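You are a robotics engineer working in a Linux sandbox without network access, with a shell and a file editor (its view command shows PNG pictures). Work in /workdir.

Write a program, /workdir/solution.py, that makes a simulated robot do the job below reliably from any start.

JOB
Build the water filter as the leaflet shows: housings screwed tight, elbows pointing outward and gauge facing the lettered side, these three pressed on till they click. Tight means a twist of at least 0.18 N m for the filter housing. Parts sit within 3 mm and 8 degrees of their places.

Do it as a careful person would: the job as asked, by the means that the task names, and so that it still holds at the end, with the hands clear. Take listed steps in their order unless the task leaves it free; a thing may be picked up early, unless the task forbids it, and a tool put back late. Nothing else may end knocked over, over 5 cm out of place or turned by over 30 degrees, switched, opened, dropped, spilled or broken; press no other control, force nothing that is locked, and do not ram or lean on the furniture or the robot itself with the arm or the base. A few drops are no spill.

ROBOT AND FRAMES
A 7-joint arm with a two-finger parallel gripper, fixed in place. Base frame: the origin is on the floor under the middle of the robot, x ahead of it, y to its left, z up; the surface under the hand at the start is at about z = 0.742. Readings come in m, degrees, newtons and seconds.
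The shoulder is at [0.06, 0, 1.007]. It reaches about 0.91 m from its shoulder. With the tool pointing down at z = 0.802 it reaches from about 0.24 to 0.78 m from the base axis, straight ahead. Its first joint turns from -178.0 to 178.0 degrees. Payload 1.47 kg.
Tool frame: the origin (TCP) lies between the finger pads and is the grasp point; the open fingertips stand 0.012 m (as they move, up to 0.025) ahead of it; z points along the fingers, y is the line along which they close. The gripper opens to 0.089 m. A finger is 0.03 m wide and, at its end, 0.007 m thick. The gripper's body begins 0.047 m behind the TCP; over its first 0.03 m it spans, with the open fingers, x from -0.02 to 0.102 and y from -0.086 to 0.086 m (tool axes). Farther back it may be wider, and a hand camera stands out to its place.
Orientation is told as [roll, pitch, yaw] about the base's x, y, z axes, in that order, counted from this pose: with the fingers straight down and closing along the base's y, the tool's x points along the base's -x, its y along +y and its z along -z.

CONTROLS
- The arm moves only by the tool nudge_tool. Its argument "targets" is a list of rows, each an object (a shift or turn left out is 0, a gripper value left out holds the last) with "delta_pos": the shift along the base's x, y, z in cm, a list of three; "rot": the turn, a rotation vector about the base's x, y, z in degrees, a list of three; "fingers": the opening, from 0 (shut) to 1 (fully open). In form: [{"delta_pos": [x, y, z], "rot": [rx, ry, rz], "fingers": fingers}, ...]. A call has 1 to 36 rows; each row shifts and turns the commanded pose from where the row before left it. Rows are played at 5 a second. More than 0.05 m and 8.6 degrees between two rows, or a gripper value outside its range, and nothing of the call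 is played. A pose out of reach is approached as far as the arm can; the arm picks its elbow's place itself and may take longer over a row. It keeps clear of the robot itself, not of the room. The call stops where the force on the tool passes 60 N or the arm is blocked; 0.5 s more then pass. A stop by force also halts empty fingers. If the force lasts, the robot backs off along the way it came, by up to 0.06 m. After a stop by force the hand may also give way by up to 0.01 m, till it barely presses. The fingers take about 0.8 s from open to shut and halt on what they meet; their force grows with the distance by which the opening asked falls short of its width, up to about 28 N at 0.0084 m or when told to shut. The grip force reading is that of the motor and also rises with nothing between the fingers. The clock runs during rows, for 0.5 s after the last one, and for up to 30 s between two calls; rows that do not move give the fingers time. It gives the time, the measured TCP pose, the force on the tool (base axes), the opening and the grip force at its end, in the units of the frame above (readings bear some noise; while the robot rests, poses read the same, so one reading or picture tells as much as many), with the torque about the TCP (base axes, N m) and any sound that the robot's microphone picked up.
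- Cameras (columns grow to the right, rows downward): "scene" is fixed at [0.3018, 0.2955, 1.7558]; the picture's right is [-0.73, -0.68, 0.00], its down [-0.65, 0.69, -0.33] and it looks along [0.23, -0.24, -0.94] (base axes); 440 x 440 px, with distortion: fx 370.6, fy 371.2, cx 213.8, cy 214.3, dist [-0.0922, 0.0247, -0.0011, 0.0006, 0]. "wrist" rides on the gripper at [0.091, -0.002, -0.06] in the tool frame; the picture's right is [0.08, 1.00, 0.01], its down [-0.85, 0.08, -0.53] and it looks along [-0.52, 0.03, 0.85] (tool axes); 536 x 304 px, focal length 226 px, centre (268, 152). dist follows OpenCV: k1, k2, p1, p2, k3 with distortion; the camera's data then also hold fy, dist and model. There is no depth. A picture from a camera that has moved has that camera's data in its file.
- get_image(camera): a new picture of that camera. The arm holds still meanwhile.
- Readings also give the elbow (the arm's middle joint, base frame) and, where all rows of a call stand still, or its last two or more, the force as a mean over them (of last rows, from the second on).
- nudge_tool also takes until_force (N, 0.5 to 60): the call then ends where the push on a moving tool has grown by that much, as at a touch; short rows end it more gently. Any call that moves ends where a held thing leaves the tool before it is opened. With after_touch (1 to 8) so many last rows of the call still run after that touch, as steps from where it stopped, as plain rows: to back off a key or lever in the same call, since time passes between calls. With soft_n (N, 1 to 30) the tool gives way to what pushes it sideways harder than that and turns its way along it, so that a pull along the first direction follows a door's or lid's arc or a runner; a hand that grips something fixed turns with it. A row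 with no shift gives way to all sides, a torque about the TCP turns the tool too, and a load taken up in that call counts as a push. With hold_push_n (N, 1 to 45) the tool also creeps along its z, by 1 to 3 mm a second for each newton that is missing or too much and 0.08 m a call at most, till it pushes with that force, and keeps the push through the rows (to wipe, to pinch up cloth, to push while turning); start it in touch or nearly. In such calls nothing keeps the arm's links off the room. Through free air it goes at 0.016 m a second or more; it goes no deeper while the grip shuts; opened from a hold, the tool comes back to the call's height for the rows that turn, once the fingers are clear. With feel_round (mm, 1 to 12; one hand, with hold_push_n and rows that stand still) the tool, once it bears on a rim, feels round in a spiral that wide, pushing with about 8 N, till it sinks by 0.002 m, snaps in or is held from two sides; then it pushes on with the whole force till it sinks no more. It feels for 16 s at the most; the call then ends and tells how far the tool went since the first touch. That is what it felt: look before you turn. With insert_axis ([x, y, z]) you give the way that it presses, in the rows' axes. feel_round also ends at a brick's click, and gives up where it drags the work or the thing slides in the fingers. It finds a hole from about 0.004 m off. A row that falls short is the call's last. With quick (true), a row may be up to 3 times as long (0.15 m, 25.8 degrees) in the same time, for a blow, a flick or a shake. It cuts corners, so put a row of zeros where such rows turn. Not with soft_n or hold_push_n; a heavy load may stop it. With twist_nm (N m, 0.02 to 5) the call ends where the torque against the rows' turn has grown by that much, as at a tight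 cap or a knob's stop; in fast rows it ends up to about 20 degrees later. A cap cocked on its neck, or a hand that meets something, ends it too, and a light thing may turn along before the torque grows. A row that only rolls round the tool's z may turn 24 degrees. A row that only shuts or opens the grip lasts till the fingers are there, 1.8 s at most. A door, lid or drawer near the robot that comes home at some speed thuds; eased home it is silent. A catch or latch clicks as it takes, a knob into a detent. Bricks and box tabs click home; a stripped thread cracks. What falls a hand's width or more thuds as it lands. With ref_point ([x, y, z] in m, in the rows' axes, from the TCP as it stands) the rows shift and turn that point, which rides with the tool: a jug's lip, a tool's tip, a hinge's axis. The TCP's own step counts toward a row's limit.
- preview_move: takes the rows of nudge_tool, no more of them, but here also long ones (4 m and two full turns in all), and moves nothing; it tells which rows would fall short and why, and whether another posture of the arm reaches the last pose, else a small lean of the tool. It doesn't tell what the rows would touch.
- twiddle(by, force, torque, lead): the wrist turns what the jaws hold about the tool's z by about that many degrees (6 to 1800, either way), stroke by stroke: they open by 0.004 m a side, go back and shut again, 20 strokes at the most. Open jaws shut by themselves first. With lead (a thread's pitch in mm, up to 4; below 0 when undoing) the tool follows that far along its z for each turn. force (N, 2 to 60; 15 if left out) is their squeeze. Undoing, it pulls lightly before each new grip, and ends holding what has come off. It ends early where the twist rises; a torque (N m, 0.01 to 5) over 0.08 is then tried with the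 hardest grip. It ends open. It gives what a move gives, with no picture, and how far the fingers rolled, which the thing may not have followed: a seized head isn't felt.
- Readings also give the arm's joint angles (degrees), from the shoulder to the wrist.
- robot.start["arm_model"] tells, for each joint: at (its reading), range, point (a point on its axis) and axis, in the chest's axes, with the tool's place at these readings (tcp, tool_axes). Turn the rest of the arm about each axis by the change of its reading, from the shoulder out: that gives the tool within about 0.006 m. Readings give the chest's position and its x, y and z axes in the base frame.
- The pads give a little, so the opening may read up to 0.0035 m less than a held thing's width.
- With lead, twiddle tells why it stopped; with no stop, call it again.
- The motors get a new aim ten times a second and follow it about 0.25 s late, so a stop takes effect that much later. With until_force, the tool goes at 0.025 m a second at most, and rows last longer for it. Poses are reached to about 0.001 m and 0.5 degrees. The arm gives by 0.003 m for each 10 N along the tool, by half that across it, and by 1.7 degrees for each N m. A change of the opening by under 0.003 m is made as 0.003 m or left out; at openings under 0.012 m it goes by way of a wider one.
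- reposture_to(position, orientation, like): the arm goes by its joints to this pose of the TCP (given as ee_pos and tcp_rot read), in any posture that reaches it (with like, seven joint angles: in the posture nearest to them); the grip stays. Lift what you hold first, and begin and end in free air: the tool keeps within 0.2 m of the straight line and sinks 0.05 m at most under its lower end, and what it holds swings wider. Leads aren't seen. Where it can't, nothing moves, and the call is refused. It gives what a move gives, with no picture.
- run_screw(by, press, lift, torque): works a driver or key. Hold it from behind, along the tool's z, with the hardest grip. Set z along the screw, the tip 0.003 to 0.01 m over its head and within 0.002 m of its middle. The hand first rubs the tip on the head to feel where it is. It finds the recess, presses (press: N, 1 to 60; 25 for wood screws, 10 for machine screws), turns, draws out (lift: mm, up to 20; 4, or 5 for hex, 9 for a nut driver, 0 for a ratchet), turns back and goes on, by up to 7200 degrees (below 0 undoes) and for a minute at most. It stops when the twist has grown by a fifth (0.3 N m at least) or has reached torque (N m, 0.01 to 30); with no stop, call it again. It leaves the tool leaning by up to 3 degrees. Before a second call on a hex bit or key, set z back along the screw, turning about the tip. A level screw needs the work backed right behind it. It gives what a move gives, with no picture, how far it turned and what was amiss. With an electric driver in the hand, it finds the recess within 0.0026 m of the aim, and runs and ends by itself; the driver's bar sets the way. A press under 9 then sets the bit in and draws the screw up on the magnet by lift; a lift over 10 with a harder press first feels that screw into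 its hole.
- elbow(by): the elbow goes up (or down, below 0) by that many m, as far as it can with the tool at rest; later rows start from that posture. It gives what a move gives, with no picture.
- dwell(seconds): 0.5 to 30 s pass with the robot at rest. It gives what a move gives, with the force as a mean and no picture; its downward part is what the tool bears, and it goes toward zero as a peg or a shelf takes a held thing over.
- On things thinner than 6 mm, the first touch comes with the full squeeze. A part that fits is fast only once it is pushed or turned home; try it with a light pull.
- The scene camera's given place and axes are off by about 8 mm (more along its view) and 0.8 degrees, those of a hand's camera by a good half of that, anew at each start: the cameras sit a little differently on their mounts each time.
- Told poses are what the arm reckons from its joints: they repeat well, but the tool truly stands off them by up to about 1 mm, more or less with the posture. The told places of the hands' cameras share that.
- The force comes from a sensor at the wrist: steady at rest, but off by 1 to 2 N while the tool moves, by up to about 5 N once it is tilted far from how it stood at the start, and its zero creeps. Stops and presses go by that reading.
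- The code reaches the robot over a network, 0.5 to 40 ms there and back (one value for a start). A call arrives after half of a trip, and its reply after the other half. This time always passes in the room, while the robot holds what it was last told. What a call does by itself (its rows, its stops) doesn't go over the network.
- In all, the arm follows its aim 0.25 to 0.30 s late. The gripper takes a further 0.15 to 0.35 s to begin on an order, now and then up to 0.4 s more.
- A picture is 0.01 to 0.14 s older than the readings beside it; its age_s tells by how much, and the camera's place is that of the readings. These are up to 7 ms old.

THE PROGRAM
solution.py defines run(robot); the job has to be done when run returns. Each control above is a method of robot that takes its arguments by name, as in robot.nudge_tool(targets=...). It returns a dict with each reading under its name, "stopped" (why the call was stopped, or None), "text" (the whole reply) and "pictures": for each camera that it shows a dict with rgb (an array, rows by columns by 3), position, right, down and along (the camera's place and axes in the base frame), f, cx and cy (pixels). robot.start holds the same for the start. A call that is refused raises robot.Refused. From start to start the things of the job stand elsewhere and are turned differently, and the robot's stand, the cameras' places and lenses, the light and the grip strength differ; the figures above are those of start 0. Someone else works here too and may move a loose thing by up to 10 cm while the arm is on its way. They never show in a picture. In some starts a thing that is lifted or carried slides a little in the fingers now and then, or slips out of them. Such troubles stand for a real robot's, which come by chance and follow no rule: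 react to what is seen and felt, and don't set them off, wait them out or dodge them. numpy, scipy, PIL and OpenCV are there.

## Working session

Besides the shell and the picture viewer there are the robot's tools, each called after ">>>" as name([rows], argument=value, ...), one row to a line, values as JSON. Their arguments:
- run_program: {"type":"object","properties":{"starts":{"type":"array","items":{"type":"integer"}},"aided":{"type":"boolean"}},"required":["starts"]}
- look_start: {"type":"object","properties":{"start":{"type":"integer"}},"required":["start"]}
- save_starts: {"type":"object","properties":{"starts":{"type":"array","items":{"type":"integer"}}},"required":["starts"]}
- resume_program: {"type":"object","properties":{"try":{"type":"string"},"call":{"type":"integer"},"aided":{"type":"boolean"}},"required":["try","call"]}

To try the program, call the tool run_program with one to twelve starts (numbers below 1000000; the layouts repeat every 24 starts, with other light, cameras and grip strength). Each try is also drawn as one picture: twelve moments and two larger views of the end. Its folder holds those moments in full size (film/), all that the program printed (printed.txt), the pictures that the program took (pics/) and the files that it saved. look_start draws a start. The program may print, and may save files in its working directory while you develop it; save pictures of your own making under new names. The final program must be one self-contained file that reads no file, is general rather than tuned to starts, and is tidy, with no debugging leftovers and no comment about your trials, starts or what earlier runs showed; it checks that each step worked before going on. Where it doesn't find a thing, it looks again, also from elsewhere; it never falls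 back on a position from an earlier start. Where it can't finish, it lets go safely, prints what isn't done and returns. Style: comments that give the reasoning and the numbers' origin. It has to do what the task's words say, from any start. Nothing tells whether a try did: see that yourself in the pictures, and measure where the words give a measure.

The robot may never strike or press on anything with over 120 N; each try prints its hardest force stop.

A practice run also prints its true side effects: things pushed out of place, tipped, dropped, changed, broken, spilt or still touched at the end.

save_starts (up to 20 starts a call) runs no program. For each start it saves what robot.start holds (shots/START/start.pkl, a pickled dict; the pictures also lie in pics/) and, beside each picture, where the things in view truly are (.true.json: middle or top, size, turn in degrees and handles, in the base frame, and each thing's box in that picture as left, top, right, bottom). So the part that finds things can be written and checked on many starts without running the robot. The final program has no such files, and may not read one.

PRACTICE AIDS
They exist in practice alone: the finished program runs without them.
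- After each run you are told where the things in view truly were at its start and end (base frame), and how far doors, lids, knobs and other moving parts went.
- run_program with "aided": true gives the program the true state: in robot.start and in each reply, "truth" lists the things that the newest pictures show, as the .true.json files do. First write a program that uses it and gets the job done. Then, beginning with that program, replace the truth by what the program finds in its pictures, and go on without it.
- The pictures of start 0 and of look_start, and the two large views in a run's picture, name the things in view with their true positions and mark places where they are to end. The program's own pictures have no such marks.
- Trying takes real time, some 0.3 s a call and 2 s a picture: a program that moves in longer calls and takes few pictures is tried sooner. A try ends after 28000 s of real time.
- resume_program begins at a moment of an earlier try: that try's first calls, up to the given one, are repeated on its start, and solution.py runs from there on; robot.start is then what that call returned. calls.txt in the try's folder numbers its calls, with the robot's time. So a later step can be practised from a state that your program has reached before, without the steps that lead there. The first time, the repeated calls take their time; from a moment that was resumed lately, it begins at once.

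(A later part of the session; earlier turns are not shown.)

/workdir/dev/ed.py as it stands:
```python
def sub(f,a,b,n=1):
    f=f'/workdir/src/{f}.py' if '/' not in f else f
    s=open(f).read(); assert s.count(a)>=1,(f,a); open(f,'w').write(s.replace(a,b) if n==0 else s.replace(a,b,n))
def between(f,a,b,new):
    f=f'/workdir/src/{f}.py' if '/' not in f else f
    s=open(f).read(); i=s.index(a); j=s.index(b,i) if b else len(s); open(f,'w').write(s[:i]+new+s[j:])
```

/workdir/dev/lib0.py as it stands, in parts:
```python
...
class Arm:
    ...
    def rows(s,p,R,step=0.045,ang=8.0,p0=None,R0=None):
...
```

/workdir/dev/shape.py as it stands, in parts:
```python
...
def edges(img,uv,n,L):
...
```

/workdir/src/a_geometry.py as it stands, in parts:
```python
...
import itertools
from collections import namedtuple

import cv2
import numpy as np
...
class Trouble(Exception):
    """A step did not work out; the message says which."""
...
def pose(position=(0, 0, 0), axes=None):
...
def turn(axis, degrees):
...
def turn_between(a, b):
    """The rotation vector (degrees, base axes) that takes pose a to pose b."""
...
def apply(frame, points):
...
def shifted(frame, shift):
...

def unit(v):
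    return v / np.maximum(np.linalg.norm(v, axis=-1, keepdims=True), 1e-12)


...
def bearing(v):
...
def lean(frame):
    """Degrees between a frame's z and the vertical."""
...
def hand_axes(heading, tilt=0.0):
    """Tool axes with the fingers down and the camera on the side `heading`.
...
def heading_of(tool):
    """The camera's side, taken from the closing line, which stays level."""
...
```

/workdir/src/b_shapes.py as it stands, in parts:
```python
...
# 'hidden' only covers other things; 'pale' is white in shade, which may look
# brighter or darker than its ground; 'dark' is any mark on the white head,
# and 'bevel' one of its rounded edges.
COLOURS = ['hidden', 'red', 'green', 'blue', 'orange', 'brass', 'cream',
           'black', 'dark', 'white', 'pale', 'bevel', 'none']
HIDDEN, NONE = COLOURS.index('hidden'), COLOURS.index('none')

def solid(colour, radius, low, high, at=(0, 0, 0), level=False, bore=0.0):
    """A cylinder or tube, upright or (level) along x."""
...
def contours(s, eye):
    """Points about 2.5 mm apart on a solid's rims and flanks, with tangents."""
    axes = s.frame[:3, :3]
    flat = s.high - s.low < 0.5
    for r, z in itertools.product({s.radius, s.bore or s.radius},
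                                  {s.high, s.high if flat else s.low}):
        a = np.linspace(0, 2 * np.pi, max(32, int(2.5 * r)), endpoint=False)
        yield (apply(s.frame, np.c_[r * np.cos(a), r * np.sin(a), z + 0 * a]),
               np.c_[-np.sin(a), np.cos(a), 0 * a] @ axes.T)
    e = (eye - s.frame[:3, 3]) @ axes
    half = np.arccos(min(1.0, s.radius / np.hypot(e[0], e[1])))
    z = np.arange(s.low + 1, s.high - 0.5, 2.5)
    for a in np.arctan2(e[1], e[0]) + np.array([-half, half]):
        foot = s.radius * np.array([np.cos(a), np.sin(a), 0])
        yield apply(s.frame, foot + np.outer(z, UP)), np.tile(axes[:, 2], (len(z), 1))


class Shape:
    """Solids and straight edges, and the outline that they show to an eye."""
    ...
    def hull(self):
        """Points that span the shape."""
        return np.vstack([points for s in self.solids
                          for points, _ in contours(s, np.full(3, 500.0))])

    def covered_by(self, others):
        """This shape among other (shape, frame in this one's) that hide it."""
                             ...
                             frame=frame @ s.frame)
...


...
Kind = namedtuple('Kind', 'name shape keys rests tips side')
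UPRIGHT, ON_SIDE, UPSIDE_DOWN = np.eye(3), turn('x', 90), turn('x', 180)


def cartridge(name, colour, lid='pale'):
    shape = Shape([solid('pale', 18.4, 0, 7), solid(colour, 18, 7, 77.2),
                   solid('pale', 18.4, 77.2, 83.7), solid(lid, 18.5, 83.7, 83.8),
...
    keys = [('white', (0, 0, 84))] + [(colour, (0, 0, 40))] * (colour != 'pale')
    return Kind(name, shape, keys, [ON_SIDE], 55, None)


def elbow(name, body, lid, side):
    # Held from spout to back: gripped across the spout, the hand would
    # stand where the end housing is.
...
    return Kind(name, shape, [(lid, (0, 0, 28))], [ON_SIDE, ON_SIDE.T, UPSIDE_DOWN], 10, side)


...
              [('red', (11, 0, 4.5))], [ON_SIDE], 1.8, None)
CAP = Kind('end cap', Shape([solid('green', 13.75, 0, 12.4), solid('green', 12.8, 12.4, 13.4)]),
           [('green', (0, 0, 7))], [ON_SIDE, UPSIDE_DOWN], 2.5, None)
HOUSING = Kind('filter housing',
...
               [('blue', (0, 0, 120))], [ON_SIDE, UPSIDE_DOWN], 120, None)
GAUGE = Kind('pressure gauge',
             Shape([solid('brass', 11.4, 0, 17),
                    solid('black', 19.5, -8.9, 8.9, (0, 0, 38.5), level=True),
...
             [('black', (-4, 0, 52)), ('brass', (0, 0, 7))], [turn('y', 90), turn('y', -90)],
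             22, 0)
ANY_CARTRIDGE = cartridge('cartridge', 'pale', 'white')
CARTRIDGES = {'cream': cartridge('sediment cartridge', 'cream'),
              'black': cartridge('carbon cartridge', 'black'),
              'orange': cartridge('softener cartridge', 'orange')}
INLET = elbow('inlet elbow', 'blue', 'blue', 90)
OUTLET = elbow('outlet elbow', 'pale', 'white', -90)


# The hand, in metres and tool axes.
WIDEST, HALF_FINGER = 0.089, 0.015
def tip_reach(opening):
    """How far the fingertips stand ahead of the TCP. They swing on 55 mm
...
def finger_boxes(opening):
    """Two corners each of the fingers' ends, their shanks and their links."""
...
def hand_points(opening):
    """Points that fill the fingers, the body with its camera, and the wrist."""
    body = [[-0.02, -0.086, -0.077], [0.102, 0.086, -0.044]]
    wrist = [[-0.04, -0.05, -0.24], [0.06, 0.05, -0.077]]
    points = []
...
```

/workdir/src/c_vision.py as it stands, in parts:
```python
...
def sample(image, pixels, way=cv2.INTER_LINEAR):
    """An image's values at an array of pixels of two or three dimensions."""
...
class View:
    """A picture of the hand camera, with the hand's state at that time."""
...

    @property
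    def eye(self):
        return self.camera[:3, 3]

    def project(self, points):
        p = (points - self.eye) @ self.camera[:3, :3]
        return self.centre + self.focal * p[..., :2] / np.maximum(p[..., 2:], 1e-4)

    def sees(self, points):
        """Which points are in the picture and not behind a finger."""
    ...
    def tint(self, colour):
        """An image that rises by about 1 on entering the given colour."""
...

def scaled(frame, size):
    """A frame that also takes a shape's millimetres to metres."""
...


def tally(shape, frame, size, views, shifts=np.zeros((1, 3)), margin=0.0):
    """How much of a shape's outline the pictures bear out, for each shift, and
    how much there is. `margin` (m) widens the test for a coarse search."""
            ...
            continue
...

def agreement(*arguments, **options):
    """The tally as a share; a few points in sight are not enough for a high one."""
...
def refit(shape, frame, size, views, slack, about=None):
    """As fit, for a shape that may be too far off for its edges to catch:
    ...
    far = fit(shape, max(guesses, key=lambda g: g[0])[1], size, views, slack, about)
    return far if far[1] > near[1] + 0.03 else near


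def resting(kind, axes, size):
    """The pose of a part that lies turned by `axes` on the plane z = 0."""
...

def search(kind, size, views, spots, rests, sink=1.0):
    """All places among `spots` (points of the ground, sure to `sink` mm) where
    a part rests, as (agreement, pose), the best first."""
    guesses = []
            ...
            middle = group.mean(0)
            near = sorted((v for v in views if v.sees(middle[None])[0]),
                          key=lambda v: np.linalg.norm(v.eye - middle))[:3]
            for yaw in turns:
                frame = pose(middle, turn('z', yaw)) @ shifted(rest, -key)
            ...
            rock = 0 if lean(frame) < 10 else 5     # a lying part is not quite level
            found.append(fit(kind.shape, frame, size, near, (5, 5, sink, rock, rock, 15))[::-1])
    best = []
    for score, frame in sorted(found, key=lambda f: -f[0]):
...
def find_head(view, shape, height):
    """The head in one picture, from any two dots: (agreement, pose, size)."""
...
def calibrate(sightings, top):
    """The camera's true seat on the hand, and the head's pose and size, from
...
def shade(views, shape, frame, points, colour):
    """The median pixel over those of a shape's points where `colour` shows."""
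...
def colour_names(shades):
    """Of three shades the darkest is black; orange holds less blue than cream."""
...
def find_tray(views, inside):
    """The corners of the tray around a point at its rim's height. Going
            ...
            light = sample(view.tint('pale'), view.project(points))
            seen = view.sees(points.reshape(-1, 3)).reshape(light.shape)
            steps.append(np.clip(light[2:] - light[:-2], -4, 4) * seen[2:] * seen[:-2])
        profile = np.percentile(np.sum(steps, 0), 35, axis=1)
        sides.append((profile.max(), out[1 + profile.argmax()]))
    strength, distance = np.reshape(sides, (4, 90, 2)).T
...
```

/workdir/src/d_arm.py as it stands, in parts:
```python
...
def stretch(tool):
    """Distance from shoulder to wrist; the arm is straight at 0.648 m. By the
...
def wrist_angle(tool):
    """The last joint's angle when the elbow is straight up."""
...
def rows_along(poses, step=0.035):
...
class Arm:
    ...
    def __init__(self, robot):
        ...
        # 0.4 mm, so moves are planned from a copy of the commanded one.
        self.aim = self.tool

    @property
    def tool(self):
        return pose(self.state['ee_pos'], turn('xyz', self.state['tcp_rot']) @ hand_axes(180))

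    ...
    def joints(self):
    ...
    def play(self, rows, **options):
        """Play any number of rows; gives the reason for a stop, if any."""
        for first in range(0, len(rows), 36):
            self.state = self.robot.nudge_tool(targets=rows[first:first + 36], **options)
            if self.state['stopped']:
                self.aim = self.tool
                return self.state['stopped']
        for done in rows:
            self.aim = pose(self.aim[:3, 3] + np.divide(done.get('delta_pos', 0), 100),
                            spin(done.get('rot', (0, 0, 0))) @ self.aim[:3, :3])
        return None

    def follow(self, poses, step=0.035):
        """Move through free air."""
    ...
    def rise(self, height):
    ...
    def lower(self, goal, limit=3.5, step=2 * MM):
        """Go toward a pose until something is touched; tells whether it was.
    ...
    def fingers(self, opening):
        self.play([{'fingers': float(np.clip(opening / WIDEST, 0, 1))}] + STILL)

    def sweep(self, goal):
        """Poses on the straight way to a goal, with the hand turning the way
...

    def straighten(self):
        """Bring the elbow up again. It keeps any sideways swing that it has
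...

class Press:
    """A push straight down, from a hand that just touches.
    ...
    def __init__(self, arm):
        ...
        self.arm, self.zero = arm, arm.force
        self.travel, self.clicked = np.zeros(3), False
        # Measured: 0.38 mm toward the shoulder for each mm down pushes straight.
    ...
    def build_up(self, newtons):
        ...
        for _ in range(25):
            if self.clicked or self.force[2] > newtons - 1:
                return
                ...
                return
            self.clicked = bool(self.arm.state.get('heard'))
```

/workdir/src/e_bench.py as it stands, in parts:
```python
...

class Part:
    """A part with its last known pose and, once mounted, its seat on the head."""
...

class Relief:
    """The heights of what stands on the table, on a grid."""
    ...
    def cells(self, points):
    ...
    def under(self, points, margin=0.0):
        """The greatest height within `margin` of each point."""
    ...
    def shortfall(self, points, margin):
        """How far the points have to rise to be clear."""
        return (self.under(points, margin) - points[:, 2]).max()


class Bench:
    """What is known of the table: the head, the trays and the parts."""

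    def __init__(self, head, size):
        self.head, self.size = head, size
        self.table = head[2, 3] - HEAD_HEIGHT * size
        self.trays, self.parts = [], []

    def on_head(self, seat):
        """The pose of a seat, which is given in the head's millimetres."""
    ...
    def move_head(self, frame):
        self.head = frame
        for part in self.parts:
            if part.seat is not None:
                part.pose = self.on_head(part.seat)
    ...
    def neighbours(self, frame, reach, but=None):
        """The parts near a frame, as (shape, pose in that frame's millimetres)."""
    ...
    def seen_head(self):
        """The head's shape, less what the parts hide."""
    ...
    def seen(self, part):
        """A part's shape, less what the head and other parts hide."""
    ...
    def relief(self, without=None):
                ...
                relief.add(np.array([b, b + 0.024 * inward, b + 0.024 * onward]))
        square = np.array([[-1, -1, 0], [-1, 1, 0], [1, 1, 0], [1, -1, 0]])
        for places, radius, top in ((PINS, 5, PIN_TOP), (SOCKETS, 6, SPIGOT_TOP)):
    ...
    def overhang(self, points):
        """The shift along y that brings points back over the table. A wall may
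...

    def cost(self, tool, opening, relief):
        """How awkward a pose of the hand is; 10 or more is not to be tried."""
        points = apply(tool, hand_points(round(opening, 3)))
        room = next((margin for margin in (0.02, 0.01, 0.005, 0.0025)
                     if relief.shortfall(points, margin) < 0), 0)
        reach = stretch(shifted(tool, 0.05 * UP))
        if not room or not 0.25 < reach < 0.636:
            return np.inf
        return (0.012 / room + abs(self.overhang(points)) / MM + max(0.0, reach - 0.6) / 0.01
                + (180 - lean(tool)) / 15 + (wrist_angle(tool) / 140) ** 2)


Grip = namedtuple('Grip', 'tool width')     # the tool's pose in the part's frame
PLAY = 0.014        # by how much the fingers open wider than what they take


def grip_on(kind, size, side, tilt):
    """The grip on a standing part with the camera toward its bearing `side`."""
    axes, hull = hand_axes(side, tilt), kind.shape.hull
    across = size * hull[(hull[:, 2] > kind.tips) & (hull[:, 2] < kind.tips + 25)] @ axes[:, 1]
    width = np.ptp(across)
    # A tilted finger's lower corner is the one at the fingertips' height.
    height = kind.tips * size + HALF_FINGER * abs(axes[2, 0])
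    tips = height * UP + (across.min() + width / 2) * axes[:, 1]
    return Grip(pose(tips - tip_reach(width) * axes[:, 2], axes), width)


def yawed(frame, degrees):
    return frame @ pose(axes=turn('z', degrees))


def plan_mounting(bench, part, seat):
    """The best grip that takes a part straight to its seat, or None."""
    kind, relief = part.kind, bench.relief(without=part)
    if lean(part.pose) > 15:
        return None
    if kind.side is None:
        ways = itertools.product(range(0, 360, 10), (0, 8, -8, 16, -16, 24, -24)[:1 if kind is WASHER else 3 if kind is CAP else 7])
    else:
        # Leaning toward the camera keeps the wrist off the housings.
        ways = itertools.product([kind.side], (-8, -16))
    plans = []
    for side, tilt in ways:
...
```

```bash
cd /workdir && mkdir -p old && cp -r src old/v1 && python - <<'E'
import sys; sys.path.insert(0,'dev')
from ed import *
sub('a_geometry',"from collections import namedtuple\n","from collections import namedtuple\nfrom dataclasses import dataclass\n")
sub('a_geometry',"def unit(v):",'''def yawed(frame, degrees):
    return frame @ pose(axes=turn('z', degrees))


def scaled(frame, size):
    """A frame that also takes a shape's millimetres to metres."""
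    return frame @ np.diag([size, size, size, 1.0])


def circle(radius, height, count):
    a = np.linspace(0, 2 * np.pi, count, endpoint=False)
    return np.c_[radius * np.cos(a), radius * np.sin(a), np.full(count, height)]


def unit(v):''')
between('c_vision',"def scaled(","def tally(","")
f='b_shapes'
between(f,"COLOURS = [","HIDDEN, NONE","""COLOURS = ['hidden', 'dark', 'red', 'green', 'blue', 'orange', 'brass', 'cream',
           'black', 'white', 'pale', 'bevel', 'none']
""")
sub(f,"""'dark' is any mark on the white head,
# and 'bevel' one of its rounded edges.""","""'dark' is a hole or a mark on the head,
# and 'bevel' one of the head's rounded edges.""")
between(f,"        a = np.linspace(0, 2 * np.pi, max(32","    e = (eye","""        rim = circle(r, z, max(32, int(2.5 * r)))
        yield apply(s.frame, rim), unit(np.cross(UP, rim)) @ axes.T
""")
between(f,'        """Points that span the shape."""',"    def covered_by",'''        """Points all over the solids' flanks, in rings at most 4 mm apart."""
        return np.vstack([apply(s.frame, circle(s.radius, z, 24)) for s in self.solids
                          for z in np.linspace(s.low, s.high, int(s.high - s.low) // 4 + 2)])

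''')
between(f,"# keys: ","# The hand, in metres",'''UPRIGHT, ON_SIDE, UPSIDE_DOWN = np.eye(3), turn('x', 90), turn('x', 180)


@dataclass(eq=False)
class Kind:
    name: str
    shape: Shape
    keys: list              # (colour, point) pairs by which it is first noticed
    rests: list             # the ways in which it can lie, other than upright
    tips: float             # the fingertips' height over its foot when it stands
    waist: float            # where along its axis it is taken when it lies
    peg: float              # how far over its seat it meets what it goes onto
    short: float = 0.0      # how far over its seat the fingers leave it
    side: float = None      # unless it is round: the camera's side when it is mounted
    twin: np.ndarray = None     # a turn after which it has nearly the same silhouette

    @property
    def height(self):
        return self.shape.hull[:, 2].max()

    @property
    def yaw_slack(self):
        return 0 if self.side is None else 6


def cartridge(name, colour, lid='pale'):
    shape = Shape([solid('dark', 6.5, -0.1, 0), solid('pale', 18.4, 0, 7),
                   solid(colour, 18, 7, 77.2), solid('pale', 18.4, 77.2, 83.7),
                   solid(lid, 18.5, 83.7, 83.8), solid(lid, 7.4, 83.8, 92.5)])
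    keys = [('white', (0, 0, 84))] + [(colour, (0, 0, 40))] * (colour != 'pale')
    return Kind(name, shape, keys, [ON_SIDE], tips=55, waist=55, peg=17,
                twin=pose((0, 0, 84), UPSIDE_DOWN))


def elbow(name, body, lid, side):
    # Held from spout to back: gripped across the spout, the hand would
    # stand where the end housing is.
    shape = Shape([solid(body, 10.15, 0, 32.2), solid(lid, 9.55, 32.2, 32.8),
                   solid(body, 7.65, 5, 19.8, (0, 0, 23.5), level=True)])
    return Kind(name, shape, [(lid, (0, 0, 28))], [ON_SIDE, ON_SIDE.T],
                tips=12, waist=18, peg=PIN_TOP, short=1.6, side=side)


WASHER = Kind('seat washer', Shape([solid('red', 16.5, 0.3, 8.5, bore=6.2)]),
              [('red', (11, 0, 4.5))], [turn('x', 30), turn('x', 60), ON_SIDE],
              tips=1.5, waist=9, peg=SPIGOT_TOP, short=COLLAR_TOP - 1.5)
CAP = Kind('end cap', Shape([solid('dark', 7.6, -0.1, 0), solid('green', 13.75, 0, 12.4),
                             solid('green', 12.8, 12.4, 13.4)]),
           [('green', (0, 0, 7))], [turn('x', 30), ON_SIDE],
           tips=2.5, waist=10, peg=8, twin=pose((0, 0, 13.4), UPSIDE_DOWN))
HOUSING = Kind('filter housing',
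               Shape([solid('blue', 29, 0, 15), solid('hidden', 27, 15, 110.5),
                      solid('blue', 28, 110.5, 114.5), solid('blue', 23, 114.5, 117),
                      solid('blue', 18.4, 117, 132.7)]),
               [('blue', (0, 0, 120))], [ON_SIDE], tips=120, waist=75, peg=12, short=7)
GAUGE = Kind('pressure gauge',
             Shape([solid('brass', 11.4, 0, 17),
                    solid('black', 19.5, -8.9, 8.9, (0, 0, 38.5), level=True),
                    solid('white', 17.7, 8.9, 9, (0, 0, 38.5), level=True)]),
             [('black', (-4, 0, 52)), ('brass', (0, 0, 7))],
             [turn('y', 92), turn('y', -92), turn('x', 78), turn('x', -78)],
             tips=22, waist=36, peg=PIN_TOP, short=1.6, side=0, twin=pose(axes=turn('z', 180)))
ANY_CARTRIDGE = cartridge('cartridge', 'pale', 'white')
CARTRIDGES = {'cream': cartridge('sediment cartridge', 'cream'),
              'black': cartridge('carbon cartridge', 'black'),
              'orange': cartridge('softener cartridge', 'orange')}
INLET = elbow('inlet elbow', 'blue', 'blue', 90)
OUTLET = elbow('outlet elbow', 'pale', 'white', -90)


''')
sub(f,"wrist = [[-0.04, -0.05, -0.24], [0.06, 0.05, -0.077]]","wrist = [[-0.04, -0.05, -0.29], [0.06, 0.05, -0.077]]")
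f='c_vision'
sub(f,"    return far if far[1] > near[1] + 0.03 else near\n",'''    return far if far[1] > near[1] + 0.1 else near


def right_way_round(kind, frame, size, views):
    """A part's pose or its twin. They differ in what one of them shows and the
    other does not, such as the dial's face; each such edge speaks for its
    pose if it is there and against it if it is not."""
    if kind.twin is None:
        return frame

    def evidence(candidate):
        total, count = tally(kind.shape, candidate, size, views)
        return total[0] - 0.45 * count

    twin = frame @ pose(kind.twin[:3, 3] * size, kind.twin[:3, :3])
    return twin if evidence(twin) > evidence(frame) + 3 else frame


def nearest(views, point):
    """The three views that see a point best."""
    return sorted(views, key=lambda v: np.linalg.norm(v.eye - point) - v.sees(point[None])[0])[:3]


def rings_spigot(view, seat):
    """Whether a washer's red lies round a spigot's foot and leaves its top bare."""
    red = view.tint('red')
    ring, spigot = circle(11, 8.5, 24), np.outer(np.arange(14, 25), UP)
    around, across = (np.mean(sample(red, view.project(apply(seat, points))) > 1.2)
                      for points in (ring, spigot))
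    return around > 0.6 and across < 0.2      # the spigot hides a quarter of the ring
''')
between(f,"            near = sorted((v for v","            for yaw in turns","            near = nearest(views, middle)\n")
sub(f,"""            found.append(fit(kind.shape, frame, size, near, (5, 5, sink, rock, rock, 15))[::-1])
""","""            frame, score = fit(kind.shape, frame, size, near, (5, 5, 1, rock, rock, 15))
            found.append((score, right_way_round(kind, frame, size, near)))
""")
sub(f,'''def search(kind, size, views, spots, rests, sink=1.0):
    """All places among `spots` (points of the ground, sure to `sink` mm) where
    a part rests, as (agreement, pose), the best first."""''','''def search(kind, size, views, spots, rests):
    """All places among `spots` (points of the ground) where a part may rest in
    one of the given ways, as (agreement, pose), the best first."""''')
sub(f,"""            seen = view.sees(points.reshape(-1, 3)).reshape(light.shape)
""","""            seen = view.sees(points.reshape(-1, 3)).reshape(light.shape)
            # From outside, the rim's outer wall would pass for more rim.
            seen[out < (view.eye - inside) @ turn('z', yaw)[:, 0] - 0.03] = False
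""")
f='d_arm'
sub(f,"        self.aim = self.tool\n\n    @property\n    def tool","        self.aim = self.tool\n        self.asked, self.clicks = self.opening, 0\n\n    @property\n    def tool")
sub(f,"""    @property
    def force(self):
        return np.array(self.state.get""","""    @property
    def holds(self):
        \"\"\"Whether something keeps the fingers from the opening asked of them.\"\"\"
        return self.opening > self.asked + MM

    @property
    def force(self):
        return np.array(self.state.get""")
sub(f,"""            self.state = self.robot.nudge_tool(targets=rows[first:first + 36], **options)
            if self.state['stopped']:
                self.aim = self.tool
                return""","""            try:
                self.state = self.robot.nudge_tool(targets=rows[first:first + 36], **options)
            except self.robot.Refused as refusal:
                raise Trouble(f'a move was refused ({refusal})') from refusal
            self.clicks += any(word in str(self.state.get('heard')) for word in ('snap', 'click'))
            if self.state['stopped']:
                self.aim = self.tool
                if 'left the tool' in self.state['stopped']:
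                    raise Trouble('a part slipped out of the fingers')
                return""")
sub(f,"        self.play([{'fingers': float(np.clip(opening / WIDEST, 0, 1))}] + STILL)","        self.asked = float(np.clip(opening, 0, WIDEST))\n        self.play([{'fingers': self.asked / WIDEST}] + STILL)")
between(f,"    def straighten(self):","class Press",'''    def raise_elbow(self):
        """The elbow keeps any sideways swing that it has taken on, and would
        sink toward the table with time."""
        if abs(self.joints[2]) > 30 and abs(wrist_angle(self.tool)) < 150:
            with contextlib.suppress(self.robot.Refused):
                self.state = self.robot.elbow(by=0.3)
                self.aim = self.tool

    def unwind(self):
        """Take on the plain posture with the elbow up; this needs free air."""
        if abs(self.joints[2]) > 30:
            like = [bearing(self.tool[:3, 3] - SHOULDER), 0, 0, 110, 0, 70, wrist_angle(self.tool)]
            with contextlib.suppress(self.robot.Refused):
                self.state = self.robot.reposture_to(
                    position=self.state['ee_pos'], orientation=self.state['tcp_rot'],
                    like=[float(angle) for angle in like])
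                self.aim = self.tool


''')
sub(f,"        self.travel, self.clicked = np.zeros(3), False","        self.travel, self.clicks = np.zeros(3), arm.clicks")
sub(f,"if self.clicked or self.force[2]","if self.arm.clicks > self.clicks or self.force[2]")
sub(f,"            self.clicked = bool(self.arm.state.get('heard'))\n","")
f='e_bench'
between(f,"class Part:","class Relief",'''@dataclass(eq=False)
class Part:
    kind: Kind
    pose: np.ndarray            # where it was last known to be
    seat: np.ndarray = None     # its seat on the head, while it is there
    fast: bool = False          # screwed or clicked on: lifting it would lift the head
    lost: bool = False          # it has fallen, or was not where it was thought to be


''')
sub(f,"""        return (self.under(points, margin) - points[:, 2]).max()
""","""        return (self.under(points, margin) - points[:, 2]).max()

    def room(self, points):
        \"\"\"The level distance by which the points are clear, in coarse steps.\"\"\"
        return next((margin for margin in (0.04, 0.02, 0.01, 0.005, 0.0025)
                     if self.shortfall(points, margin) < 0), 0)
""")
sub(f,"        self.trays, self.parts = [], []\n","        self.trays, self.parts = [], []\n        self.bumps = []         # places where a finger has met something unseen\n")
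between(f,"        square = np.array","        for part in self.parts:\n            if part is not without","""        for piece in FITTINGS.solids:
            relief.add(apply(head, Shape([piece]).hull))
        for points in self.bumps:
            relief.add(points)
""")
between(f,"    def cost(self, tool",None,'''    def cost(self, tool, opening, relief):
        """How awkward a pose of the hand is."""
        if strain(tool) > AWKWARD:
            return np.inf
        points = apply(tool, hand_points(round(opening, 3)))
        room = relief.room(points)
        return strain(tool) + abs(self.overhang(points)) / MM + (0.012 / room if room else np.inf)


# ---------------------------------------------------------------- planning

AWKWARD = 12        # the greatest cost that is tried
PLAY = 0.014        # by how much the fingers open wider than what they take
TILTS = (0, 8, -8, 16, -16, 24, -24)    # past -30 the camera would meet the table

# The tool's pose in the part's frame, the part's width between the pads, and
# the way in which the part is to rest when it is put down again.
Grip = namedtuple('Grip', 'tool width rest')


def strain(tool):
    """What a pose costs in reach, in lean and in turning of the wrist."""
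    reach = stretch(shifted(tool, 0.05 * UP))
    if not 0.25 < reach < 0.636:
        return np.inf
    return (max(0.0, reach - 0.6) / 0.01 + min(2.0, (180 - lean(tool)) / 15)
            + (wrist_angle(tool) / (140 if lean(tool) > 140 else 30)) ** 2)


def cheapest(options, cost):
    """The option of least cost, or None if all are too awkward."""
    costs = [cost(option) for option in options]
    return options[np.argmin(costs)] if min(costs, default=np.inf) < AWKWARD else None


def grip_at(kind, size, tips, axes, rest):
    """The grip with the fingertips at `tips`, centred on what is between the pads."""
    x, y, z = ((size * kind.shape.hull - tips) @ axes).T
    across = y[(abs(x) < HALF_FINGER) & (z > -0.025) & (z < 0.002)]
    width, middle = np.ptp(across), (across.min() + across.max()) / 2
    return Grip(pose(tips + axes @ [0, middle, -tip_reach(width)], axes), width, rest)


def standing_grips(kind, size, sides, tilts):
    """Grips on a standing part, with the camera toward its bearings `sides`."""
    grips = []
    # A low part can be taken off centre, which keeps the fingers off a tray's rim.
    offsets = (0, 7 * MM, -7 * MM) if kind.tips < 5 else (0,)
    for side, tilt, offset in itertools.product(sides, tilts, offsets):
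        # A tilted finger's lower corner is the one at the fingertips' height.
        height = kind.tips * size + HALF_FINGER * abs(np.sin(np.radians(tilt)))
        if kind.height * size - height + offset * np.tan(np.radians(tilt)) > 4.5 * MM:
            tips = turn('z', side) @ [offset, 0, height]
            grips.append(grip_at(kind, size, tips, hand_axes(side, tilt), UPRIGHT))
    return grips


def lying_grips(kind, size, axes, righting):
    """Grips across the axis of a part that does not stand. One that is
    `righting` has the camera toward the part's top, since only the camera's
    side of the hand can be raised far. It gains a quarter turn at the most."""
    down, fallen = -axes[2], lean(axes)
    waist = kind.waist * size * UP
    height = (size * kind.shape.hull @ down).max() - waist @ down
    ways = [(side, fallen) for side in (range(0, 360, 30) if fallen > 150 else [bearing(down)])]
    if not righting:
        ways.append((bearing(down) + 180, -fallen))
    grips = []
    for (side, angle), tilt, deepest in itertools.product(
            ways, (-24, -16, -8) if righting else TILTS, (0.012, 0.005)):
        depth = min(deepest, height - 1.5 * MM - HALF_FINGER * abs(np.sin(np.radians(tilt))))
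        raised = turn('y', 90) @ turn('z', -side) if fallen > 150 else UPRIGHT
        grips.append(grip_at(kind, size, waist + depth * down, hand_axes(side, angle + tilt),
                             raised if righting else axes))
    return grips


def useful_grips(kind, size, axes):
    """Grips that mount a standing part, or that raise a fallen one."""
    if lean(axes) > 15:
        return lying_grips(kind, size, axes, righting=True)
    if kind.side is None:
        return standing_grips(kind, size, range(0, 360, 10), (0, 8, -8, 16, 24))
    # Leaning toward the camera keeps the wrist off the housings.
    return standing_grips(kind, size, [kind.side], (-8, -16))


def other_grips(kind, size, axes):
    """Grips that only serve to put a part somewhere better."""
    if lean(axes) > 15:
        return lying_grips(kind, size, axes, righting=False)
    sides = range(0, 360, 10 if kind.side is None else 90)
    return standing_grips(kind, size, sides, (*TILTS, 36))


def plan_grip(bench, part, grips, over=None):
    """The best of the grips or None; with it, the hand has to reach `over` too."""
    relief = bench.relief(without=part)

    def cost(grip):
        tips = apply(grip.tool, tip_reach(grip.width) * UP)
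        off_centre = np.linalg.norm(tips[:2]) / 0.01 if part.kind.tips < 5 else 0
        then = 0 if over is None else strain(facing(part.kind, over, grip) @ grip.tool)
        return bench.cost(part.pose @ grip.tool, grip.width + PLAY, relief) + off_centre + then / 2

    return cheapest(grips(part.kind, bench.size, part.pose[:3, :3]), cost)


def facing(kind, seat, grip):
    """A round part's seat is turned so that the camera is behind the head,
    which leaves the last joint in the middle of its range."""
    return yawed(seat, 90 - heading_of(grip.tool)) if kind.side is None else seat


def plan_parking(bench, part, grip):
    """Where on a tray to put a held part so that it is easy to take again."""
    kind, relief = part.kind, bench.relief(without=part)
    rest, floor = resting(kind, grip.rest, bench.size), bench.table + TRAY_FLOOR
    then = useful_grips(kind, bench.size, grip.rest)[0]
    if kind.side is None and lean(rest) < 15:
        then = standing_grips(kind, bench.size, [heading_of(grip.tool)], [0])[0]
    spots = relief.points().reshape(*Relief.CELLS, 3)[::10, ::10].reshape(-1, 3)
    spots = spots[(abs(spots[:, 2] - floor) < MM) & (relief.under(spots, 0.02) < floor + MM)]
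    # A finger's corner may stand out under a part that is laid over.
    raised = max(0.0, MM - apply(rest @ grip.tool, hand_points(round(grip.width, 3)))[:, 2].min())

    def cost(place):
        room = relief.room(apply(scaled(place, bench.size), kind.shape.hull) + MM * UP)
        if not room:
            return np.inf
        return (bench.cost(shifted(place @ grip.tool, raised * UP), grip.width + PLAY, relief)
                + bench.cost(place @ then.tool, then.width + PLAY, relief)
                + 0.02 / room + gap(place, part.pose) / 0.1) / 3

    place = cheapest([pose(spot, turn('z', yaw)) @ rest
                      for spot in spots for yaw in range(0, 360, 20)], cost)
    if place is None:
        raise Trouble(f'there is no room to put the {kind.name} down')
    return place


def plan_dragging(bench, part, opening):
    """The pose that puts one fingertip on a hemmed-in part, and the shift that
    draws the part into the open."""
    relief, hull = bench.relief(without=part), bench.hull(part)
    top = np.array([*(hull.min(0) + hull.max(0))[:2] / 2, hull[:, 2].max()])
    # Rubber clings to the tray as it does to the pad, so the finger's corner
    # is hooked into the washer's hole.
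    tilt, corner = (25, -HALF_FINGER) if part.kind is WASHER else (0, 0)
    tip = pose((-corner, -opening / 2 - 0.0035, -tip_reach(opening)))
    tool = cheapest([pose(top, hand_axes(heading, tilt)) @ tip for heading in range(0, 360, 10)],
                    lambda tool: bench.cost(shifted(tool, 3 * MM * UP), opening, relief))
    low = np.ptp(hull[:, 2]) < np.ptp(hull[:, :2], axis=0).max() or lean(part.pose) > 45
    if tool is None or not low:     # a tall part would tip over
        raise Trouble(f'there is no room to take the {part.kind.name}')
    free = ndimage.distance_transform_edt(relief.height < hull[:, 2].min() + 3 * MM)
    shift = max(circle(0.03, 0, 16), key=lambda shift: np.minimum(
        free[tuple(relief.cells(top + np.outer([0.3, 0.6, 1], shift)).T)], 24).sum()
        - 50 * np.linalg.norm(top + shift - bench.head[:3, 3]))
    return tool, shift


''')
E
cat > src/f_job.py <<'E'
# ----------------------------------------------------------------- looking

HOME = pose((0.45, 0.0, 1.06), hand_axes(0))
TABLE_GUESS = 0.742     # as given, to 1 cm; it only begins the search for the head
LOOK_DOWN = hand_axes(0, 28)    # the camera looks 31 degrees toward the fingers
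# A true match bears out 0.55 to 1 of its outline, a chance one less than half.
FAIR, CLEAR = 0.48, 0.75


class Scout:
    """Moves the hand about and keeps the bench up to date by its camera."""

    def __init__(self, robot):
        self.arm = Arm(robot)
        self.mount = np.eye(4)      # the camera's true seat against its told one
        self.bench = None
        self.held, self.grip = None, None

    def look(self):
        picture = self.arm.robot.get_image(camera='wrist')['pictures']['wrist']
        return View(picture, self.arm.tool, self.arm.opening, self.mount)

    def go_home(self):
        """Rise over everything and come to the middle before turning the hand."""
        arm = self.arm
        arm.rise(max(0.0, 1.0 - arm.tool[2, 3]))
        axes = turn('z', -bearing(arm.tool[:3, 3] - SHOULDER)) @ arm.tool[:3, :3]
        arm.follow(arm.sweep(pose(HOME[:3, 3], axes)))
        arm.follow(arm.sweep(HOME))
        arm.unwind()

    def travel(self, goal):
        """Go to a pose, passing 25 mm over whatever stands in the way."""
        arm, bench = self.arm, self.bench
        points = hand_points(round(arm.opening, 3))
        if self.held:
            load = scaled(np.linalg.inv(self.grip.tool), bench.size)
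            points = np.vstack([points, apply(load, self.held.kind.shape.hull)])
        relief, way = bench.relief(without=self.held), arm.sweep(goal)
        for step in way[1:-1]:
            step[1, 3] += bench.overhang(apply(step, points))
        need = np.array([step[2, 3] + max(0.0, 0.025 + relief.shortfall(apply(step, points), 0.02))
                         for step in way])
        # Climb at once to the greatest height needed; sink a step after the need.
        need = np.maximum.accumulate(need[::-1])[::-1]
        for step, height in zip(way, ndimage.maximum_filter1d(need, 3)):
            step[2, 3] = height
        arm.follow([way[0], *way, way[-1], goal])

    def hover(self, part, tool):
        """The pose straight over `tool` at which the fingers just clear a part."""
        tips = apply(tool, finger_boxes(self.arm.opening).reshape(-1, 3))[:, 2].min()
        return shifted(tool, max(0.0, self.bench.hull(part)[:, 2].max() + 0.014 - tips) * UP)

    def views_from(self, places):
        """Pictures straight down, from 10 cm over the tallest parts."""
        views = []
        self.arm.fingers(0)         # shut fingers hide the least
        for x, y in places:
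            self.arm.follow(self.arm.sweep(pose((x, y, 1.04), LOOK_DOWN)))
            views.append(self.look())
        return views

    def overview(self, spread):
        """Two rows of pictures from tray to tray; they stand 0.3 m to either side."""
        bench = self.bench
        x, y, _ = np.mean(bench.trays, (0, 1)) if bench.trays else bench.head[:3, 3]
        across = y + np.linspace(-0.29, 0.29, 4)
        return self.views_from([(x - 0.04 - spread, y) for y in across]
                               + [(x - 0.04 + spread, y) for y in across[::-1]])

    def measure_head(self, x):
        """Find the head, feel its height and calibrate the camera on it."""
        arm = self.arm
        found = [(view, *find_head(view, HEAD, TABLE_GUESS + HEAD_HEIGHT * MM))
                 for view in self.views_from([(x, -0.14), (x, 0.2), (x, 0.03)])]
        _, score, head, size = max(found, key=lambda f: f[1])
        if score < 0.6:
            raise Trouble('the filter head is not to be seen')
        sightings = [(view, frame, own_size) for view, own_score, frame, own_size in found
                     if own_score > 0.85 * score and gap(frame, head) < 0.01]
        middle, behind = apply(scaled(head, size), [0, 25, 0]), bearing(head[:3, 1])
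        arm.follow(arm.sweep(pose((*middle[:2], 1.0), hand_axes(behind))))
        for side, tilt, height in ((140, 0, 0.09), (75, 18, 0.16), (-75, 18, 0.16),
                                   (-140, 0, 0.09), (0, 25, 0.12), (0, 0, 0.09)):
            arm.follow(arm.sweep(pose(middle + height * UP, hand_axes(behind + side, tilt))))
            view = self.look()
            frame, score = refit(HEAD, head, size, [view], (7, 7, 3, 0.7, 0.7, 2))
            if score > 0.6:
                sightings.append((view, frame, size))
        if score <= 0.6:
            raise Trouble('the filter head is no longer where it was')
        # The face between the first two dots is bare.
        bare = apply(scaled(frame, size), [-PITCH / 2, -5, 0]) + tip_reach(0) * UP
        arm.follow([pose(bare + height * UP, hand_axes(behind)) for height in (0.06, 0.025)])
        if not arm.lower(shifted(arm.tool, -0.05 * UP), step=1.4 * MM):
            raise Trouble('the filter head is not to be felt')
        top = arm.tool[2, 3] - tip_reach(0)
        arm.follow([pose((*bare[:2], 1.0), hand_axes(behind))])
        mount, head, size = calibrate(sightings, top)
        if min(agreement(HEAD, head, size, [view])[0] for view, _, _ in sightings) < 0.6:
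            raise Trouble('the pictures of the filter head do not agree')
        self.mount, self.bench = mount, Bench(head, size)

    def find(self, kind, count, views, spots):
        """The poses of `count` parts of a kind, on spots that no known part takes."""
        bench = self.bench
        spots = spots[bench.relief(parts_only=True).under(spots) < spots[:, 2] + 2 * MM]
        found = search(kind, bench.size, views, spots, [UPRIGHT])
        if sum(score > CLEAR for score, _ in found) < count:
            # With more ways to match by chance, a lying part has to match better.
            lying = search(kind, bench.size, views, spots, kind.rests)
            found = apart(found + [(score - 0.06, frame) for score, frame in lying], kind, bench.size)
        if sum(score > FAIR for score, _ in found) < count:
            raise Trouble(f'the {kind.name} is not to be seen')
        return [frame for _, frame in found[:count]]

    def find_parts(self, views):
        """Find the trays and all fifteen parts; gives the cartridges' kinds in
        the order of the head's dots."""
        bench, size = self.bench, self.bench.size
        floor = bench.table + TRAY_FLOOR
        spots = Relief(floor).points()
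        spots = spots[(abs(spots - bench.head[:3, 3]) < [0.3, 0.55, 1]).all(1)]
        # The caps and the housings are the easiest to see; each mark one tray.
        for kind in (CAP, HOUSING):
            frames = self.find(kind, 3, views, spots)
            bench.parts += [Part(kind, frame) for frame in frames]
            middle = np.mean(frames, 0)[:2, 3]
            bench.trays.append(find_tray(views, np.array([*middle, bench.table + TRAY_RIM])))
        spots = bench.spots()
        for kind, count in ((WASHER, 3), (INLET, 1), (GAUGE, 1), (ANY_CARTRIDGE, 3), (OUTLET, 1)):
            try:
                frames = self.find(kind, count, views, spots[abs(spots[:, 2] - floor) < MM])
            except Trouble:
                frames = self.find(kind, count, views, spots)
            bench.parts += [Part(kind, frame) for frame in frames]
        probe, axis = CARTRIDGES['black'].shape, np.outer(np.arange(0, 70, 2), UP)
        cartridges = [part for part in bench.parts if part.kind is ANY_CARTRIDGE]
        shades = [shade(views, probe.covered_by(bench.neighbours(part.pose, 0.3, part)),
                        scaled(part.pose, size), axis, 'black') for part in cartridges]
        for part, name in zip(cartridges, colour_names(shades)):
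            part.kind = CARTRIDGES[name]
        dots = [shade(views, HEAD, scaled(bench.head, size), dot[None], 'dark') for dot in DOTS]
        return [CARTRIDGES[name] for name in colour_names(dots)]

    def survey(self):
        """Find the whole kit, looking from other places if need be."""
        for x, spread in ((0.5, 0.05), (0.44, 0.09), (0.56, 0.02)):
            try:
                self.go_home()
                self.measure_head(x)
                return self.find_parts(self.overview(spread))
            except Trouble as trouble:
                print(f'Looking again: {trouble}.')
        raise Trouble('the kit was not found complete')

    def take_stock(self, views):
        """Find the head and the loose parts again after something went amiss."""
        bench, size, shape = self.bench, self.bench.size, self.bench.seen_head()
        near = nearest(views, bench.head[:3, 3])
        guesses = [bench.head] + [find_head(view, shape, bench.head[2, 3])[1] for view in near]
        head, score = max((refit(shape, bench.levelled(guess), size, near, (4, 4, 0, 0, 0, 3))
                           for guess in guesses if guess is not None), key=lambda f: f[1])
        if score < 0.6:
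            raise Trouble('the filter head is not to be seen')
        bench.move_head(bench.levelled(head))
        for part in bench.parts:
            if part.seat is None and not part.lost:
                frame, score = fit(bench.seen(part), part.pose, size, nearest(views, part.pose[:3, 3]),
                                   (4, 4, 0, 0, 0, part.yaw_slack))
                part.pose, part.lost = (part.pose, True) if score < FAIR else (frame, False)

    def track_head(self, view):
        """The head is loose, so it is found anew in each picture that is acted on."""
        bench = self.bench
        frame, score = refit(bench.seen_head(), bench.head, bench.size, [view],
                             (3, 3, 0.3, 0.1, 0.1, 3))
        if score < 0.6:
            raise Trouble('the filter head is no longer where it was')
        if gap(frame, bench.head) < 2 * MM:     # within one picture's error
            frame = 0.65 * frame + 0.35 * bench.head
        bench.move_head(bench.levelled(frame))

    def track_loose(self, part, view):
        """Check a part where it was last seen, and refine its pose."""
        size, rock = self.bench.size, 0 if part.stands else 2
        frame, score = refit(self.bench.seen(part), part.pose, size, [view],
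                             (4, 4, 0.3, rock, rock, part.yaw_slack))
        if score < FAIR:
            part.lost = True
            raise Trouble(f'the {part.kind.name} is no longer where it was')
        part.pose = right_way_round(part.kind, frame, size, [view])

    def track_load(self, view, slack):
        """The held part's pose and agreement, with the slack counted at the pads."""
        self.held.pose = view.tool @ np.linalg.inv(self.grip.tool)
        pads = view.tool @ pose((tip_reach(self.grip.width) - 0.008) * UP)
        return refit(self.bench.seen(self.held), self.held.pose, self.bench.size, [view], slack, pads)

    def check_load(self, view, limit):
        """One picture shows that the load has slid, but not which way along the
        line of sight. So a part that has is put down and taken afresh."""
        frame, score = self.track_load(view, (4, 0.5, 0, 0, 3, 0))
        if score < 0.4 or gap(frame, self.held.pose) > limit:
            raise Trouble(f'the {self.held.kind.name} has slid in the fingers')


# ---------------------------------------------------------------- handling

class Handler(Scout):
    """Picks parts up, and turns them until they can be mounted."""

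    def approach(self, part, grip):
        """Look at a part from just above; tells whether the grip still suits it."""
        planned = part.pose
        self.arm.fingers(grip.width + PLAY)
        self.travel(self.hover(part, planned @ grip.tool))
        self.arm.raise_elbow()
        self.track_loose(part, self.look())
        return gap(planned, part.pose) < 4 * MM and np.linalg.norm(turn_between(planned, part.pose)) < 12

    def take(self, part, grip):
        """Close the fingers on a part that the hand is over."""
        arm, goal = self.arm, part.pose @ grip.tool
        arm.go(self.hover(part, goal))
        if arm.lower(goal, step=3 * MM):
            if arm.tool[2, 3] > goal[2, 3] + 2.5 * MM:
                self.bench.bumps += [apply(arm.tool, tip) for tip in fingertips(arm.opening)]
                raise Trouble(f'the fingers met something at the {part.kind.name}')
            arm.rise(1.5 * MM)
        # Some 8 N hold the rubber washer and leave its hole round.
        arm.fingers(grip.width - 4.5 * MM if part.kind is WASHER else 0)
        if not arm.holds or abs(arm.opening - grip.width) > 4.5 * MM:
            arm.fingers(grip.width + PLAY)
            part.lost = True
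            raise Trouble(f'the fingers missed the {part.kind.name}')
        self.held, self.bench.bumps = part, []
        # The fingers have centred the part between them; the picture shows the rest.
        self.grip = grip._replace(tool=shifted(grip.tool, (arm.tool - goal)[2, 3] * part.pose[2, :3]))
        frame, _ = self.track_load(self.look(), (0.6, 0.3, 0, 0, 0, 0))
        self.grip = grip._replace(tool=np.linalg.inv(frame) @ arm.tool)

    def let_go(self, frame):
        """Leave the held part at the given pose and rise clear of it."""
        part, self.held = self.held, None
        part.pose = frame
        self.arm.fingers(self.arm.opening + 0.01)
        self.arm.go(self.hover(part, self.arm.aim))

    def park(self):
        """Put the held part down on a free place of a tray."""
        place = plan_parking(self.bench, self.held, self.grip)
        self.travel(shifted(place @ self.grip.tool, 0.025 * UP))
        self.arm.lower(shifted(place @ self.grip.tool, -0.012 * UP), step=1.4 * MM)
        self.let_go(place)

    def drag_clear(self, part):
        """Draw a part that the fingers can't get round into the open."""
        arm = self.arm
        arm.fingers(0.045)
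        tool, shift = plan_dragging(self.bench, part, arm.opening)
        self.travel(shifted(tool, 0.02 * UP))
        self.track_loose(part, self.look())
        arm.lower(shifted(tool, -0.008 * UP), step=MM)
        push = shifted(arm.aim, -4 / STIFFNESS * UP)
        arm.play(rows_along([arm.aim, push, shifted(push, shift)], 2 * MM), until_force=15)
        arm.rise(0.025)
        part.lost = True

    def fetch(self, part, over):
        """Get a part into the hand by a grip that can bring it to the pose `over`."""
        bench = self.bench
        for _ in range(10):
            grip = plan_grip(bench, part, useful_grips, over if part.stands else None)
            final = grip and part.stands
            grip = grip or plan_grip(bench, part, other_grips)
            if not grip:
                self.drag_clear(part)
                raise Trouble(f'the {part.kind.name} had to be drawn clear first')
            if self.approach(part, grip):
                self.take(part, grip)
                if final:
                    return
                self.park()
        raise Trouble(f'the {part.kind.name} does not come to stand right')


# ---------------------------------------------------------------- building

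# Where else to try when a part meets its peg's top, in mm along and across the
# line of sight. A picture tells least along that line, so it comes first.
OFFSETS = ((0, 0), (1.5, 0), (-1.5, 0), (0, 1.5), (0, -1.5), (3, 0), (-3, 0))
THREAD_PITCH = 3.0      # mm, by how far a housing sinks in one turn
TIGHT = 0.3             # N m: the 0.18 asked for, with room for the sensor's error


class Builder(Handler):
    """Puts the filter together."""

    def line_up(self, seat, height):
        """Hold the load's foot `height` mm over its seat, by a picture of both."""
        arm, bench = self.arm, self.bench

        def goal():
            return shifted(bench.on_head(seat) @ self.grip.tool, height * bench.size * UP)

        for _ in range(4):
            if gap(goal(), arm.tool) > 0.015:
                self.travel(goal())
            elif arm.lower(goal(), step=4 * MM):
                raise Trouble(f'the {self.held.kind.name} met something over its seat')
            view = self.look()
            self.check_load(view, 2.2 * MM)
            self.track_head(view)
            if gap(goal(), arm.tool) < 3 * MM and np.linalg.norm(turn_between(goal(), arm.tool)) < 3:
                return
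        raise Trouble(f'the {self.held.kind.name} does not come to rest over its seat')

    def put_on(self, seat, offsets):
        """Slide the held part over its peg and leave it there."""
        arm, bench, part = self.arm, self.bench, self.held
        kind, size = part.kind, bench.size
        seat = facing(kind, seat, self.grip)
        if kind is HOUSING:
            self.line_up(seat, entry(kind))
        for offset in itertools.islice(offsets, len(OFFSETS)):
            self.line_up(seat, kind.peg + 14)
            home = bench.on_head(seat) @ self.grip.tool
            home = shifted(home, turn('z', heading_of(home)) @ [*offset, 0] * MM)
            arm.go(shifted(home, (kind.peg + 5) * size * UP))
            # A close fit rubs with up to 8 N as it centres itself; the washer,
            # held lightly, would give way in the fingers before that.
            arm.lower(shifted(home, (kind.short - 3) * size * UP), 3.5 if kind is WASHER else 10, MM)
            if arm.tool[2, 3] - home[2, 3] < size * (kind.peg + kind.short) / 2:
                if kind is WASHER:
                    self.check_load(self.look(), 4 * MM)
                part.seat = seat
                return self.let_go(shifted(bench.on_head(seat), kind.short * size * UP))
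            arm.rise(0.008)
        raise Trouble(f'the {kind.name} does not go onto its seat')

    def height_over_seat(self, part, views):
        """How many mm a part on its peg is short of its seat, or None if it
        isn't on it. Since the peg centres it, one picture gives that to 0.5 mm."""
        bench, kind = self.bench, part.kind
        part.pose = seat = bench.on_head(part.seat)
        if kind is WASHER:
            return 0.0 if rings_spigot(views[0], scaled(seat, bench.size)) else None
        frame, score = refit(bench.seen(part), seat, bench.size, views,
                             (0.4, 0.4, 4, 0, 0, kind.yaw_slack))
        frame = right_way_round(kind, frame, bench.size, views)
        # Of the 8 degrees allowed, 2 are left for the picture's error.
        if score < 0.42 or np.linalg.norm(turn_between(seat, frame)) > 6:
            return None
        part.pose = frame
        return (frame - seat)[2, 3] / bench.size

    def inspect(self, part):
        """Look at a part on its peg, if need be from several sides; gives its
        height over the seat, with the hand left just above it."""
        bench, kind = self.bench, part.kind
        grip = useful_grips(kind, bench.size, UPRIGHT)[0]
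        for yaw, higher in ((0, 0), (0, 0.03), (12, 0.06)):
            tool = bench.on_head(yawed(facing(kind, part.seat @ unturned(part), grip), yaw)) @ grip.tool
            self.travel(shifted(self.hover(part, tool), higher * UP))
            view = self.look()
            self.track_head(view)
            height = self.height_over_seat(part, [view])
            if height is not None:
                return height
        if not part.fast:
            part.seat, part.lost = None, True
        raise Trouble(f'the {kind.name} does not sit right')
E
echo
```

```text
(no output)
```

```bash
cd /workdir && wc -l src/*.py && tail -25 src/f_job.py && grep -n "^def \|^class " src/e_bench.py src/c_vision.py | cut -c1-110
```

```text
   98 src/a_geometry.py
  228 src/b_shapes.py
  394 src/c_vision.py
  185 src/d_arm.py
  285 src/e_bench.py
  374 src/f_job.py
 1564 total
        frame, score = refit(bench.seen(part), seat, bench.size, views,
                             (0.4, 0.4, 4, 0, 0, kind.yaw_slack))
        frame = right_way_round(kind, frame, bench.size, views)
        # Of the 8 degrees allowed, 2 are left for the picture's error.
        if score < 0.42 or np.linalg.norm(turn_between(seat, frame)) > 6:
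            return None
        part.pose = frame
        return (frame - seat)[2, 3] / bench.size

    def inspect(self, part):
        """Look at a part on its peg, if need be from several sides; gives its
        height over the seat, with the hand left just above it."""
        bench, kind = self.bench, part.kind
        grip = useful_grips(kind, bench.size, UPRIGHT)[0]
        for yaw, higher in ((0, 0), (0, 0.03), (12, 0.06)):
            tool = bench.on_head(yawed(facing(kind, part.seat @ unturned(part), grip), yaw)) @ grip.tool
            self.travel(shifted(self.hover(part, tool), higher * UP))
            view = self.look()
            self.track_head(view)
            height = self.height_over_seat(part, [view])
            if height is not None:
                return height
        if not part.fast:
            part.seat, part.lost = None, True
        raise Trouble(f'the {kind.name} does not sit right')
src/e_bench.py:4:class Part:
src/e_bench.py:12:class Relief:
src/e_bench.py:53:class Bench:
src/e_bench.py:144:def strain(tool):
src/e_bench.py:153:def cheapest(options, cost):
src/e_bench.py:159:def grip_at(kind, size, tips, axes, rest):
src/e_bench.py:167:def standing_grips(kind, size, sides, tilts):
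src/e_bench.py:181:def lying_grips(kind, size, axes, righting):
src/e_bench.py:201:def useful_grips(kind, size, axes):
src/e_bench.py:211:def other_grips(kind, size, axes):
src/e_bench.py:219:def plan_grip(bench, part, grips, over=None):
src/e_bench.py:232:def facing(kind, seat, grip):
src/e_bench.py:238:def plan_parking(bench, part, grip):
src/e_bench.py:265:def plan_dragging(bench, part, opening):
src/c_vision.py:12:def ramp(value, middle, width):
src/c_vision.py:16:def sample(image, pixels, way=cv2.INTER_LINEAR):
src/c_vision.py:24:class View:
src/c_vision.py:142:def tally(shape, frame, size, views, shifts=np.zeros((1, 3)), margin=0.0):
src/c_vision.py:160:def agreement(*arguments, **options):
src/c_vision.py:166:def fit(shape, frame, size, views, slack, about=None, reach=5.0):
src/c_vision.py:196:def refit(shape, frame, size, views, slack, about=None):
src/c_vision.py:215:def right_way_round(kind, frame, size, views):
src/c_vision.py:230:def nearest(views, point):
src/c_vision.py:235:def rings_spigot(view, seat):
src/c_vision.py:244:def resting(kind, axes, size):
src/c_vision.py:249:def search(kind, size, views, spots, rests):
src/c_vision.py:290:def dot_places(view, height):
src/c_vision.py:308:def find_head(view, shape, height):
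src/c_vision.py:325:def calibrate(sightings, top):
src/c_vision.py:354:def shade(views, shape, frame, points, colour):
src/c_vision.py:365:def colour_names(shades):
src/c_vision.py:372:def find_tray(views, inside):
```

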